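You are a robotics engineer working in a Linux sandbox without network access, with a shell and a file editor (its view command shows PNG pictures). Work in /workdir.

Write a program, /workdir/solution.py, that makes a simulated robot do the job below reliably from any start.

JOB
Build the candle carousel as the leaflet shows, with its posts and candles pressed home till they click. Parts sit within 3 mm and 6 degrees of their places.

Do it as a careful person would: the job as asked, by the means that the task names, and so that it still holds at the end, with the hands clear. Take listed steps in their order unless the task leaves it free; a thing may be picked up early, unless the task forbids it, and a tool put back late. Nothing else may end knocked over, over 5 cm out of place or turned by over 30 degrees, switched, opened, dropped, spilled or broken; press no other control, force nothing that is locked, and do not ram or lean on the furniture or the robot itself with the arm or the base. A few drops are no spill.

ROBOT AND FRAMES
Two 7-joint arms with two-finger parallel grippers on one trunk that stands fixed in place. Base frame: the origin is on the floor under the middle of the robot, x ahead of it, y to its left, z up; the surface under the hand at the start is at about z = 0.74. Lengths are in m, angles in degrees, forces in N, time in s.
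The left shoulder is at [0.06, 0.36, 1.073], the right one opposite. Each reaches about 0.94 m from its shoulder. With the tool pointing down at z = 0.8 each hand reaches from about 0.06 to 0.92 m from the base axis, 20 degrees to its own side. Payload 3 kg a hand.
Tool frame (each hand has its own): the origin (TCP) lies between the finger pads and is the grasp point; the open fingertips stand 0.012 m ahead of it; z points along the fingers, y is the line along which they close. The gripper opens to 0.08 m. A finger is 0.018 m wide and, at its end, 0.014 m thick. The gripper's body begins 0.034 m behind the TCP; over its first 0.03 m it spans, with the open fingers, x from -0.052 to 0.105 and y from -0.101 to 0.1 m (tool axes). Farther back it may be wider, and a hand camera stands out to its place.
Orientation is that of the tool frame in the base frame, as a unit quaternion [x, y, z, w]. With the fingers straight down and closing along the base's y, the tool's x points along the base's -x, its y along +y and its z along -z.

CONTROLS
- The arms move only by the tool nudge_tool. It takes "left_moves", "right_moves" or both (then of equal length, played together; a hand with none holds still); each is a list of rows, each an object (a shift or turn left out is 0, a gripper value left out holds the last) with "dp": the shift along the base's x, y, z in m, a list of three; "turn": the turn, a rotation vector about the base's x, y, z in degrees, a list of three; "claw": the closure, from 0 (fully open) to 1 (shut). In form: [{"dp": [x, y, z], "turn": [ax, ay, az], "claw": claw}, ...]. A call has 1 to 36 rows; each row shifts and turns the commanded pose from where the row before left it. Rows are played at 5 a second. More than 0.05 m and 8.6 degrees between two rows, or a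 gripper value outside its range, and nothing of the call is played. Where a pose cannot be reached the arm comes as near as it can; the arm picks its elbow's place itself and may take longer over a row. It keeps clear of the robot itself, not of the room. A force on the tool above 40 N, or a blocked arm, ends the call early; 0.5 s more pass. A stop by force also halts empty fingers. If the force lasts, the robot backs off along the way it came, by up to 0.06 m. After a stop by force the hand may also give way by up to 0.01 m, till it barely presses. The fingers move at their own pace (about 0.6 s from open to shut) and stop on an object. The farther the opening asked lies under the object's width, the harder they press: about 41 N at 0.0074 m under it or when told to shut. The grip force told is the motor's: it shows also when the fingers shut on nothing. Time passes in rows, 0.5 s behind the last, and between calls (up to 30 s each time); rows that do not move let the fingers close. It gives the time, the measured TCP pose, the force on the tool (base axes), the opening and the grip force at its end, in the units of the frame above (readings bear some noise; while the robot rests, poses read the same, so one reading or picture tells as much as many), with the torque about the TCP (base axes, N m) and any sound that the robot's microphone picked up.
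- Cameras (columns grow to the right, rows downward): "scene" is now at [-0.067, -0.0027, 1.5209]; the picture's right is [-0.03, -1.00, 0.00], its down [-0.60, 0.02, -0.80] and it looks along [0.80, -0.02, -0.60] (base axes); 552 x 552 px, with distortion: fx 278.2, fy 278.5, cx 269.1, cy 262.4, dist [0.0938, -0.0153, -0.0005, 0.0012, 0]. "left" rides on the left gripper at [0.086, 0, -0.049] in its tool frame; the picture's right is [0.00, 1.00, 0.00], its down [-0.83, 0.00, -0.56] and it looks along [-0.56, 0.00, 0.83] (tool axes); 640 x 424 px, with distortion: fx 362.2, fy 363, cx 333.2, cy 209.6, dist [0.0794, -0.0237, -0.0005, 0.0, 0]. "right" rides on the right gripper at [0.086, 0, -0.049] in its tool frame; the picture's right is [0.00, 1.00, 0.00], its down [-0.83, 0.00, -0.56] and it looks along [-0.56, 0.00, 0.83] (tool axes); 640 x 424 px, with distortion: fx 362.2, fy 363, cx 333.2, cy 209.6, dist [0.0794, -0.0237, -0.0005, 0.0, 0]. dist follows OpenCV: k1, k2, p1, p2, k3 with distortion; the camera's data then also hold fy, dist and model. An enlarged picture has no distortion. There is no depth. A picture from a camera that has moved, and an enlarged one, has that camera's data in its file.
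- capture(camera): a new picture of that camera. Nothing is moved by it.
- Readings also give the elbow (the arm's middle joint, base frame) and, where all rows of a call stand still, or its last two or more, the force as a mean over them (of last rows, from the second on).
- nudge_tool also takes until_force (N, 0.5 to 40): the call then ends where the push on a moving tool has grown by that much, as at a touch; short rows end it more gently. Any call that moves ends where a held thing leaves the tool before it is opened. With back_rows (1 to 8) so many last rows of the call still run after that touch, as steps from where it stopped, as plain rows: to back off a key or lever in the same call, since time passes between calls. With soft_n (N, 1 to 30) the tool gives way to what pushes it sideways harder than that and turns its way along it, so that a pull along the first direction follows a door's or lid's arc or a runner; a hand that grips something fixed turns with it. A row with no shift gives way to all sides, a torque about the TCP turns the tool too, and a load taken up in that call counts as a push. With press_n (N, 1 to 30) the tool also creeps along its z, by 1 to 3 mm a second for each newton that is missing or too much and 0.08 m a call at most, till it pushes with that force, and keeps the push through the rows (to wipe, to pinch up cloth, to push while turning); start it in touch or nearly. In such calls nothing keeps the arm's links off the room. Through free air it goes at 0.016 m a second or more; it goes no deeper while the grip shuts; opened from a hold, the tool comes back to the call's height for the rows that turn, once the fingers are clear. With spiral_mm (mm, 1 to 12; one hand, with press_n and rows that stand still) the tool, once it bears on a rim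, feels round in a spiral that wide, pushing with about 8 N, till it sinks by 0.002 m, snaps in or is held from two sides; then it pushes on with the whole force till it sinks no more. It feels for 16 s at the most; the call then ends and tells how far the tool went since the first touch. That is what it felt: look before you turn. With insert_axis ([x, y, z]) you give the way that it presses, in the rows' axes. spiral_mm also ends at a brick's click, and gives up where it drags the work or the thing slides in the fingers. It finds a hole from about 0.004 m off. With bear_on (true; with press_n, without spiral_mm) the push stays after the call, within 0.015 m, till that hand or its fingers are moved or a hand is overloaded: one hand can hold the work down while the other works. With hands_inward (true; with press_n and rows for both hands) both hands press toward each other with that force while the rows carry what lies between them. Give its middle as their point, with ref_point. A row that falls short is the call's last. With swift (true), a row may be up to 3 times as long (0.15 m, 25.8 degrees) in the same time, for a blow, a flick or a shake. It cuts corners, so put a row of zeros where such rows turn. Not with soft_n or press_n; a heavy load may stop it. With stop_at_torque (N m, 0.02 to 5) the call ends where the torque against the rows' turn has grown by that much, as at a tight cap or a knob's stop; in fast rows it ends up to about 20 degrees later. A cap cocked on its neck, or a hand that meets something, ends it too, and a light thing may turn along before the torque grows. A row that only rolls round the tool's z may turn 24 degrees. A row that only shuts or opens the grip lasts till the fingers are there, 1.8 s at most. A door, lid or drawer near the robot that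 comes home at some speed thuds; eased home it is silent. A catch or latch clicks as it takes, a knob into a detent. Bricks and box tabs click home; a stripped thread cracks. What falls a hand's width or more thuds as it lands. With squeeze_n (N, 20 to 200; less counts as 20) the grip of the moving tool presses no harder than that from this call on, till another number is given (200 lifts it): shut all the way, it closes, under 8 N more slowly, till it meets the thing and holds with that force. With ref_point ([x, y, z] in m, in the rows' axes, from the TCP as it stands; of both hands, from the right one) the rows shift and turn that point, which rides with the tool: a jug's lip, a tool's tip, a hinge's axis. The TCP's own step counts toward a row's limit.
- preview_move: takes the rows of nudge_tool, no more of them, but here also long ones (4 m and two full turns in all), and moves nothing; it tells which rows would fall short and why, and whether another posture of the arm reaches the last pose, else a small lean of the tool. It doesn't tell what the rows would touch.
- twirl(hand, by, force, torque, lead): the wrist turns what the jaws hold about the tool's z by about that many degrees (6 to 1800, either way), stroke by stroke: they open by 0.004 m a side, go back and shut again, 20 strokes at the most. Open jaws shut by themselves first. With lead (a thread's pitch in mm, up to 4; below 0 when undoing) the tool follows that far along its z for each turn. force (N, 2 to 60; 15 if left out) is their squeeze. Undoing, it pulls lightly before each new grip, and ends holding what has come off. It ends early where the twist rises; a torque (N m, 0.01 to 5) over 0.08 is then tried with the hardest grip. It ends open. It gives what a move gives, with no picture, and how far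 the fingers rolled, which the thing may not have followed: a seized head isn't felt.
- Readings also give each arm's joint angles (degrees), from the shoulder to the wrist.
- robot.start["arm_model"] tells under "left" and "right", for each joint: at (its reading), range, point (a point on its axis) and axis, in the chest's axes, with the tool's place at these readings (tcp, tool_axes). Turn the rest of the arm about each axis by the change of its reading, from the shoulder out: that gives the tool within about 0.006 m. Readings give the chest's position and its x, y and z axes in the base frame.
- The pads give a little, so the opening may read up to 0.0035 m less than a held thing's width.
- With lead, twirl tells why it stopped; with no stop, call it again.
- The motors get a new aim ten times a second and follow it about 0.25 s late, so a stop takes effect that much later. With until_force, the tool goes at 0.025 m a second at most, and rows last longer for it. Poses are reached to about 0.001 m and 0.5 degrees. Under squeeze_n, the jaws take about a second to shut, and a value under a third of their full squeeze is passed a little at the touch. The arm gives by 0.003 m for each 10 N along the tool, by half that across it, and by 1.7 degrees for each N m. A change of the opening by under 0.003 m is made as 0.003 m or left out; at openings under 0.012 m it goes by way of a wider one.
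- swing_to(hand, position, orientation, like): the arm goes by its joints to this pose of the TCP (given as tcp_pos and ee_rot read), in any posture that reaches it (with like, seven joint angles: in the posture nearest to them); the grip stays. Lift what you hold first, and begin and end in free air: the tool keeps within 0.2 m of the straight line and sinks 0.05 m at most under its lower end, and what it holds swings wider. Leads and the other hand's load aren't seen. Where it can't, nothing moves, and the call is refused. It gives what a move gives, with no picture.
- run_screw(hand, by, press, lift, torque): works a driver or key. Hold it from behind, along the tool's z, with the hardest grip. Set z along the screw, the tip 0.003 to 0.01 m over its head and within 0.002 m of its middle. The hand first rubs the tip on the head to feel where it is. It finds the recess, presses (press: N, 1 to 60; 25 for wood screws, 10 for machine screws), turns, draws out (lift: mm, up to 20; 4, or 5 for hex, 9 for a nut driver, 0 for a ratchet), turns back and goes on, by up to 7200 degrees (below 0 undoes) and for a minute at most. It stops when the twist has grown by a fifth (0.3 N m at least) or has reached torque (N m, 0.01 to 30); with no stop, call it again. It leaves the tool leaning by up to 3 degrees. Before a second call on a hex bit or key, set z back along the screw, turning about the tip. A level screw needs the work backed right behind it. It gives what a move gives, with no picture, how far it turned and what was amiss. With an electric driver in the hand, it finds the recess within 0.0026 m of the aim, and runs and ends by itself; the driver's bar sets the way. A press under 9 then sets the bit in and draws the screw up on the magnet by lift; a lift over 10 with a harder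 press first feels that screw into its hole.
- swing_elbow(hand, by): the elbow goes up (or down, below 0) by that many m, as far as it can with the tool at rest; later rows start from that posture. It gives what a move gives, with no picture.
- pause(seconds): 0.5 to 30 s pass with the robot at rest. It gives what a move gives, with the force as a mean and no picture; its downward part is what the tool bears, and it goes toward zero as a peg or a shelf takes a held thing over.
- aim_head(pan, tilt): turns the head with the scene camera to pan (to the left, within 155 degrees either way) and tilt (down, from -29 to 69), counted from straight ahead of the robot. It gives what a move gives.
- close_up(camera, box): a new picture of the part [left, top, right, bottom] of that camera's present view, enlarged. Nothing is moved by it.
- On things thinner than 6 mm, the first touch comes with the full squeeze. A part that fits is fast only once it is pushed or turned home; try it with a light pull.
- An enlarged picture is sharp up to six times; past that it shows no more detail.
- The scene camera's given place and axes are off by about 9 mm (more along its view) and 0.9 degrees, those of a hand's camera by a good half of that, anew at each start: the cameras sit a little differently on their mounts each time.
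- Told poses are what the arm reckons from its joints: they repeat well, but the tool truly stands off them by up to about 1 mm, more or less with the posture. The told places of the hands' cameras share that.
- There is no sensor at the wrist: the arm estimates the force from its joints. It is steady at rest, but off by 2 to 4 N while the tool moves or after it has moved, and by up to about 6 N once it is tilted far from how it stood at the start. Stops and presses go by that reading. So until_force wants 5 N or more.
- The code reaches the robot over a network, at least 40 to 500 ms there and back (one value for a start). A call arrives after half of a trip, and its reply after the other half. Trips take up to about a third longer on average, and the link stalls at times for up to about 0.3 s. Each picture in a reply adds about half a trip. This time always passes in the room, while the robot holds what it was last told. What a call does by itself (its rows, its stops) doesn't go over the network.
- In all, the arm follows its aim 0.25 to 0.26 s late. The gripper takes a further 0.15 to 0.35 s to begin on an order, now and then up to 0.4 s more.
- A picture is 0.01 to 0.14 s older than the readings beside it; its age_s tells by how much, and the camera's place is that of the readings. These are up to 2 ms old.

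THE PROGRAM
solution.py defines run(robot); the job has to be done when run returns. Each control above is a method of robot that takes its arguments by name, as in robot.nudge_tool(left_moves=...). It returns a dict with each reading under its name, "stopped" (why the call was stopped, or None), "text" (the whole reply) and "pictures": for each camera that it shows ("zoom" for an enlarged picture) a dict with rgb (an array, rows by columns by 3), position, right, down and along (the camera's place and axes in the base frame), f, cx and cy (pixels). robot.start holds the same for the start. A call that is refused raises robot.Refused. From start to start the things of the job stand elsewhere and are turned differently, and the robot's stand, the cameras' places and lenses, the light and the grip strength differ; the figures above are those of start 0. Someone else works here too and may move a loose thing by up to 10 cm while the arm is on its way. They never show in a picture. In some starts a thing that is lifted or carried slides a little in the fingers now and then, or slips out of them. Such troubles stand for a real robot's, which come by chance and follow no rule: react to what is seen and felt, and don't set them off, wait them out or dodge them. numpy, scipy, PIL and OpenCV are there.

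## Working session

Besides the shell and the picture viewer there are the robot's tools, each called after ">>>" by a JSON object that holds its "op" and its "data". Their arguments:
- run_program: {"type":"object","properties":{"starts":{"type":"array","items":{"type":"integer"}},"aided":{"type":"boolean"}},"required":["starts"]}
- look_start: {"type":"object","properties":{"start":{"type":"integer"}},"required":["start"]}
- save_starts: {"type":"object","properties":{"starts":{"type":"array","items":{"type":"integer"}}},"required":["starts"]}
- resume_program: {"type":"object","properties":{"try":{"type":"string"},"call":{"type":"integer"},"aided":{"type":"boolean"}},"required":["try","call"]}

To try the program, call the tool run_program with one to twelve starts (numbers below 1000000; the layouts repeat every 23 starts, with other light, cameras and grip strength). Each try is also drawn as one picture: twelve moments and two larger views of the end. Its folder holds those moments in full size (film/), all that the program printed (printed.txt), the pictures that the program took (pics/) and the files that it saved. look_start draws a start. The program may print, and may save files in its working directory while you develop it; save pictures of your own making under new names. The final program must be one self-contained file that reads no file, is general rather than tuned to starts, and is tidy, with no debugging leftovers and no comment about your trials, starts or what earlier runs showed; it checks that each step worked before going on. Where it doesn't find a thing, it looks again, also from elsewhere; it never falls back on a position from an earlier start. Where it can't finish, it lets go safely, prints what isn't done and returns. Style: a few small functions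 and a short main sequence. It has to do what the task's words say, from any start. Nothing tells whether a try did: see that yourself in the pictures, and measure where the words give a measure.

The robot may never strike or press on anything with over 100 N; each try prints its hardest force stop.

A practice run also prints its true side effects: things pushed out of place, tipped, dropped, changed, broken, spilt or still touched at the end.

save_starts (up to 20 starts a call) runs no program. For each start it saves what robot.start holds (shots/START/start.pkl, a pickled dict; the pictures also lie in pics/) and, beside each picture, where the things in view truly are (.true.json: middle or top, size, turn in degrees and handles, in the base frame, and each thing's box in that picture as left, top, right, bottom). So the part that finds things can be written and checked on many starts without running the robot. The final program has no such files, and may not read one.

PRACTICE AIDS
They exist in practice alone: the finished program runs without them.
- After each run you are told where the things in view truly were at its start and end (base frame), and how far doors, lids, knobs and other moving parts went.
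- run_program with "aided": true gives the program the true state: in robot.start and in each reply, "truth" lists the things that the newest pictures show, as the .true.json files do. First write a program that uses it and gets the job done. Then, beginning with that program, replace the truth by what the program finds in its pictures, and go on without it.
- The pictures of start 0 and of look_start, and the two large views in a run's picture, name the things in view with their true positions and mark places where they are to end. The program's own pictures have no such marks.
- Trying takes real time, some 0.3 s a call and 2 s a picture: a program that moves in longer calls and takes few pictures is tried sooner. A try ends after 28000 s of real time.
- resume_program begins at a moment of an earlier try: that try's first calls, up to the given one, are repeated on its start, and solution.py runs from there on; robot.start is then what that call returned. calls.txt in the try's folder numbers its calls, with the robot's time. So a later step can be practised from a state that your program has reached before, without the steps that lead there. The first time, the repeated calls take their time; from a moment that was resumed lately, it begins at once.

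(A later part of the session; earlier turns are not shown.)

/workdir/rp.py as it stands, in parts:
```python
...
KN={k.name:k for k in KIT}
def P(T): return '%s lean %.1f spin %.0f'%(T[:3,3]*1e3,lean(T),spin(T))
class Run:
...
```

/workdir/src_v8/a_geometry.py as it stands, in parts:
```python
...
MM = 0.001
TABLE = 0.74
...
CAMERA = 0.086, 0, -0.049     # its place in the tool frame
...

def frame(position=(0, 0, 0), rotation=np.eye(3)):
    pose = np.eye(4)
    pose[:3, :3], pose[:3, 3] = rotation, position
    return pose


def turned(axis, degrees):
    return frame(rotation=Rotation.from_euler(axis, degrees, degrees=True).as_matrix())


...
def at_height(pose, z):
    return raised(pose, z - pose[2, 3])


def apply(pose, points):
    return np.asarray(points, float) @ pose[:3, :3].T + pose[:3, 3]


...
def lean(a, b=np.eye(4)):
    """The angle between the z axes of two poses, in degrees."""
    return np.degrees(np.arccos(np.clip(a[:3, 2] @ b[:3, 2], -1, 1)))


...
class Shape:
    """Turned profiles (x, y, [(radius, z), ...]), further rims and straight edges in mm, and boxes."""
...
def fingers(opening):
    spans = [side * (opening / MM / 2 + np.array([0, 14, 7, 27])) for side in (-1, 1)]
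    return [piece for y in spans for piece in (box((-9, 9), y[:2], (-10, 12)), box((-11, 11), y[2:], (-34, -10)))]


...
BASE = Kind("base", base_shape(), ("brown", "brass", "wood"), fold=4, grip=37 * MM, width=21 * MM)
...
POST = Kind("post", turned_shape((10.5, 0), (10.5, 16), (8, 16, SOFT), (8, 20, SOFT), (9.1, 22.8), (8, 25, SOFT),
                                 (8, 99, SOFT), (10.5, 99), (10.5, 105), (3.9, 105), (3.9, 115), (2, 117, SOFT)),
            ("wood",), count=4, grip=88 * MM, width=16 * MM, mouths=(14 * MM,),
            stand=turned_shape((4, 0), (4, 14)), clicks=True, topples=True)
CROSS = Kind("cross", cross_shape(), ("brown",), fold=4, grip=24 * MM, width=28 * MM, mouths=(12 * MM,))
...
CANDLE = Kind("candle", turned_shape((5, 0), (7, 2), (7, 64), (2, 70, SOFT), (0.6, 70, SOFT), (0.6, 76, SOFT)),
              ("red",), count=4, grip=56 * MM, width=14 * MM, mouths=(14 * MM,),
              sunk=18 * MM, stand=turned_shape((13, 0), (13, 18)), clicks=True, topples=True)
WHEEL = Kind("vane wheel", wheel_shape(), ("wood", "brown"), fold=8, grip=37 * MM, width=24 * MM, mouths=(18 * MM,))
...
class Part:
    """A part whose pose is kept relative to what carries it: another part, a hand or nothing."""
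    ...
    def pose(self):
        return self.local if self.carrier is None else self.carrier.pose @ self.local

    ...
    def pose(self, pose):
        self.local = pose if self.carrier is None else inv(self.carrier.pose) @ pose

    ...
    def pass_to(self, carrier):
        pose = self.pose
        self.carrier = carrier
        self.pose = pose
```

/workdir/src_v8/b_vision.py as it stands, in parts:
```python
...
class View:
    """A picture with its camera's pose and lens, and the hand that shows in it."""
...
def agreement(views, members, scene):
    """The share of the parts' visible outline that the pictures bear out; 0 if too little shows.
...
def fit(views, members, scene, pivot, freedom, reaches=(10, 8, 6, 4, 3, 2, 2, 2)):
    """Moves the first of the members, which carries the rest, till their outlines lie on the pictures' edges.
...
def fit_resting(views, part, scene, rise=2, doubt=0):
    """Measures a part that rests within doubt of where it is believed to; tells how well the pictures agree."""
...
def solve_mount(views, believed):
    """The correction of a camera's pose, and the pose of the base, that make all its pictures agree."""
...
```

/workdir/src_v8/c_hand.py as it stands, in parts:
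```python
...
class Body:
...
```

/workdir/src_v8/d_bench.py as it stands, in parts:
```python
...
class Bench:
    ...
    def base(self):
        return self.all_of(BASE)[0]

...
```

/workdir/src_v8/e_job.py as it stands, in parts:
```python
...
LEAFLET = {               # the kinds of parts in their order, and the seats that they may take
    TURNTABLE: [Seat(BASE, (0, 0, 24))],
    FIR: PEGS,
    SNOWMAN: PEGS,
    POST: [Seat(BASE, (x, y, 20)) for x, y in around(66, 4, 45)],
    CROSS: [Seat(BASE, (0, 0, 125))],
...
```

View /tmp/s.png

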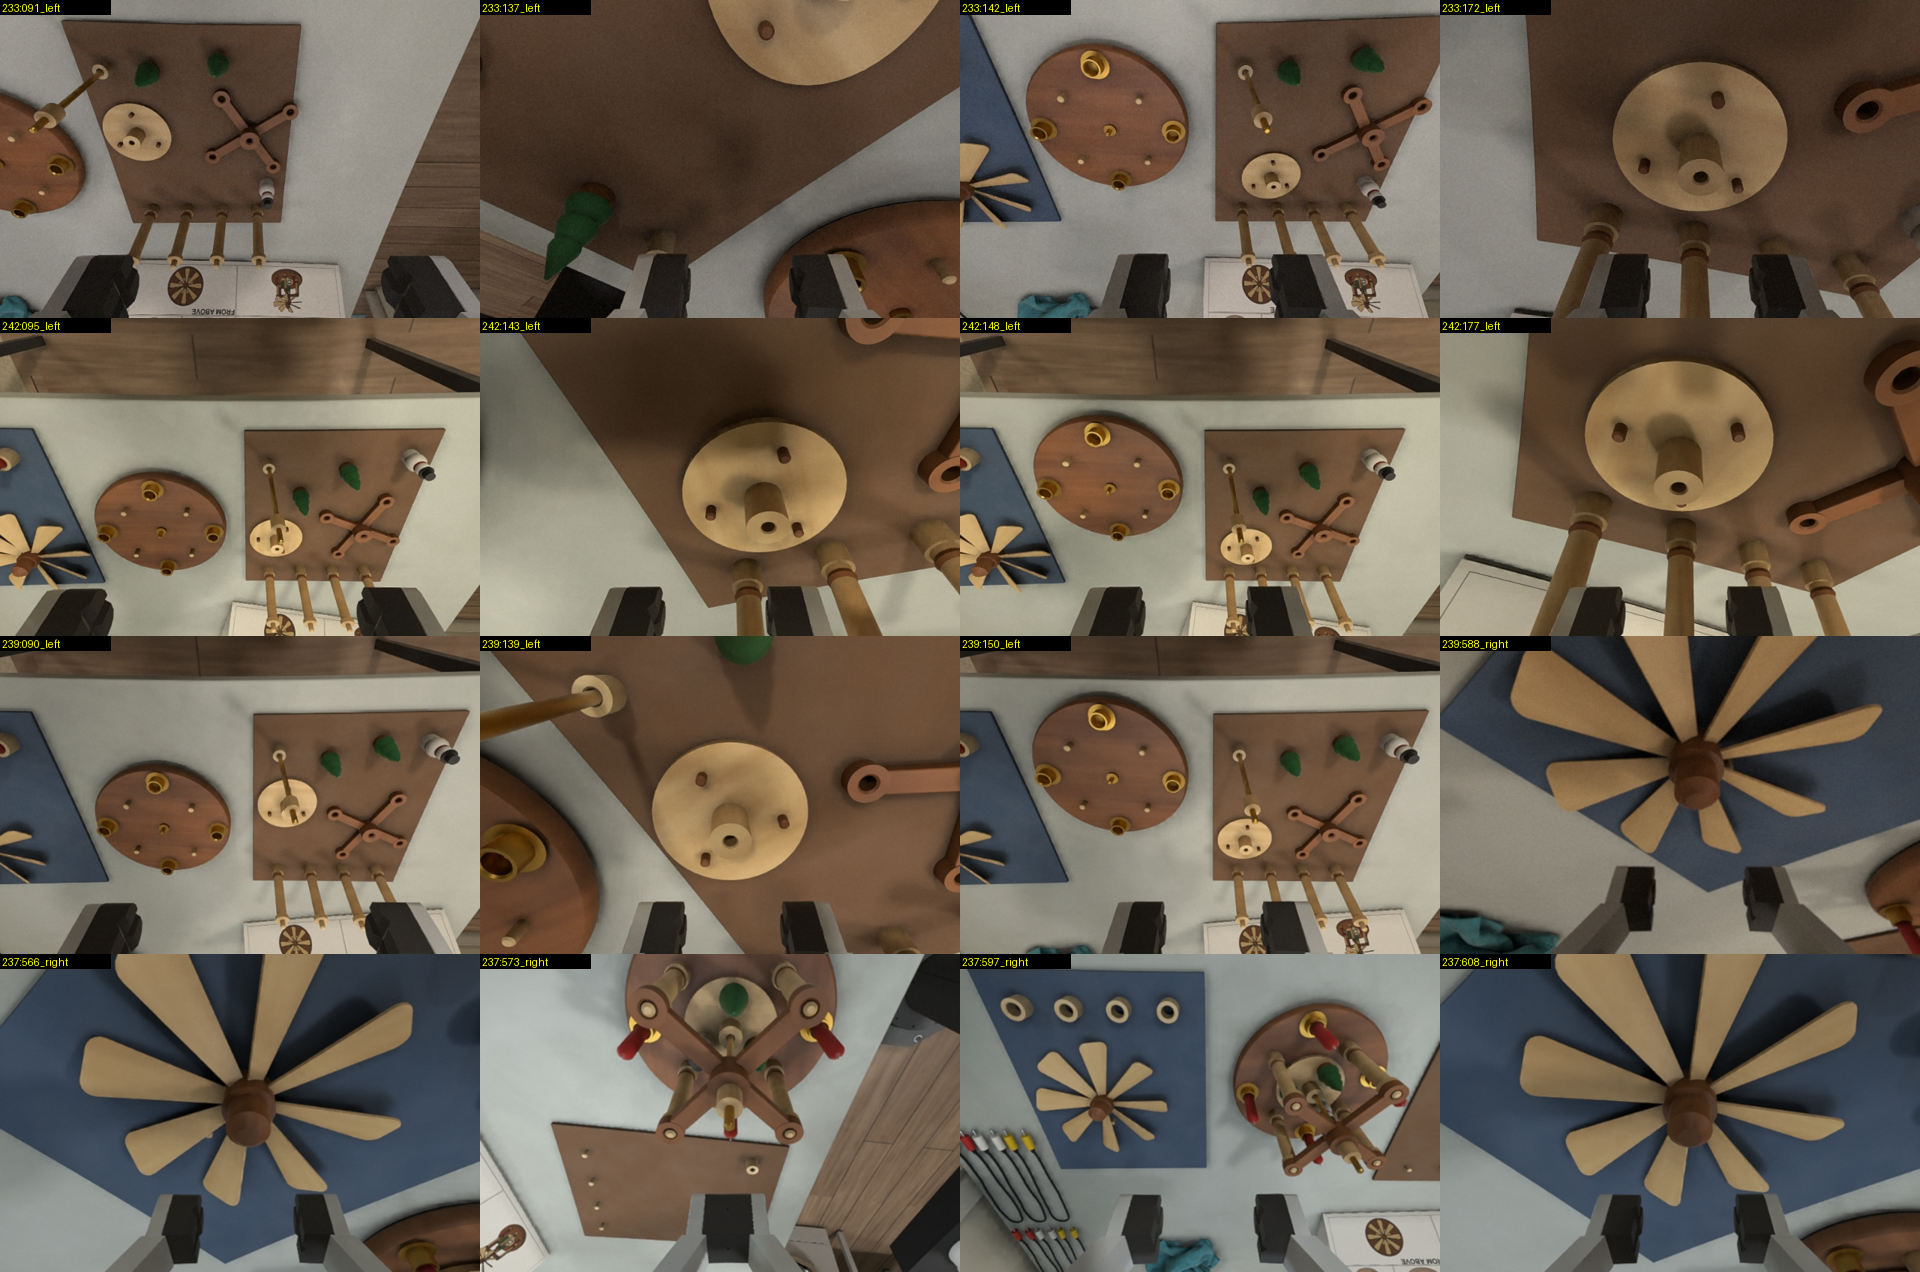

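```bash
cd /workdir; cat > t_off.py <<'E'
from rp import *
import json
from PIL import Image
TR={231:((664,15),-90,(664,15)),232:((612,-37),-90,(612,-36)),233:((601,-39),-91,(600,-40)),234:((599,112),-90,(600,111)),235:((598.3,64.2),-91,(601,65)),236:((657,3),-84,(656,3)),237:((606,-4),-82,(606,-7)),239:((610,113),-93,(611,114))}
ST={231:(770,15,-90),232:(720,-35,-90),233:(659,-42,-90),234:(690,114,-89),235:(670,65,-90),236:(737,-2,-86),237:(709,1,-80),239:(703,112,-94)}
T2C=frame(CAMERA,Rotation.from_matrix(np.c_[[0,1,0],[-.8265,0,-.5629],[-.5629,0,.8265]]).as_matrix())
def load(f,mount,white,opening):
    c=json.load(open(f[:-3]+'json'));c['rgb']=np.array(Image.open(f).convert('RGB'))
    cam=frame(c['position'],Rotation.from_matrix(np.c_[c['right'],c['down'],c['along']]).as_matrix())
    return View(c,cam@mount,white,Body(Shape(boxes=fingers(opening)),cam@inv(T2C)))
for s in map(int,sys.argv[1:]):
    fs=sorted(glob.glob(f'runs/049_start{s}/pics/*_right.png'))[1:]
    num=lambda f:int(f.split('/')[-1][:3])
    white=load(fs[0],np.eye(4),None,.08).white
    cal=[fs[1]]
    for f in fs[2:]:
        if num(f)-num(cal[-1])>5: break
        cal.append(f)
    x,y,a=ST[s]; mount,_=solve_mount([load(f,np.eye(4),white,.08) for f in cal],frame((x*MM,y*MM,TABLE))@turned('z',a))
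    V=load(fs[-1],mount,white,.036)
    (x,y),a,w=TR[s]; base=Part(BASE,frame((x*MM,y*MM,TABLE))@turned('z',a)); parts=[base]
    for k in (POST,CANDLE,CROSS):
        for seat in LEAFLET[k]:
            p=Part(k,base.pose@frame(np.multiply(seat.place,MM))@turned('z',45)); p.pass_to(base); parts.append(p)
    rigid=parts[:-1]
    wheel=Part(WHEEL,base.pose@frame((0,0,.168))); scene=parts+[wheel]
    best=[]
    for yaw in range(0,45,4):
        wheel.pose=base.pose@frame((0,0,.168))@turned('z',yaw); best.append((fit_resting([V],wheel,scene),wheel.pose))
    wheel.pose=max(best,key=first)[1]
    fit([V],rigid,scene,base.pose,(4,4,.3,.1,.1,2))
    wheel.pose=at_height(wheel.pose,base.pose[2,3]+.168)
    for _ in range(2): fit([V],[wheel],scene,wheel.pose,(10,10,.02,4,4,8))
    rel=inv(base.pose)@wheel.pose; Rz=base.pose[:3,:3]
    foot=(Rz@rel[:3,3])[:2]*1e3; mid=(Rz@apply(rel,(0,0,.023)))[:2]*1e3
    print(s,len(cal),'marks %.2f %.2f'%(agreement([V],rigid,scene),agreement([V],[wheel],scene)),'foot',foot,'%.1f'%norm(foot),'middle',mid,'%.1f'%norm(mid),'lean %.1f'%lean(rel),'| rounded truth',np.subtract(w,(x,y)),flush=True)
E
timeout 570 python t_off.py 235 237 231 232 233 234 236 239
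```

```text
235 6 marks 0.69 0.93 foot [2.1 0.4] 2.1 middle [2.5 0.5] 2.5 lean 1.0 | rounded truth [2.7 0.8]
237 6 marks 0.73 0.91 foot [-0.6 -2.4] 2.4 middle [-0.6 -2.9] 2.9 lean 1.3 | rounded truth [ 0 -3]
231 7 marks 0.61 0.90 foot [ 0.3 -0.7] 0.8 middle [ 0.2 -0.8] 0.8 lean 0.3 | rounded truth [0 0]
232 7 marks 0.63 0.88 foot [ 0.5 -0.2] 0.6 middle [ 0.6 -0.2] 0.6 lean 0.3 | rounded truth [0 1]
233 6 marks 0.65 0.86 foot [-1.  -1.3] 1.7 middle [-1.1 -1.4] 1.8 lean 0.3 | rounded truth [-1 -1]
234 6 marks 0.65 0.86 foot [ 0.3 -2. ] 2.0 middle [ 0.3 -2. ] 2.0 lean 0.1 | rounded truth [ 1 -1]
236 7 marks 0.80 0.87 foot [-0.8 -0.4] 0.9 middle [-0.8 -0.4] 0.9 lean 0.2 | rounded truth [-1  0]
239 6 marks 0.59 0.86 foot [1.2 0.2] 1.2 middle [1.3 0.3] 1.4 lean 0.6 | rounded truth [1 1]
```

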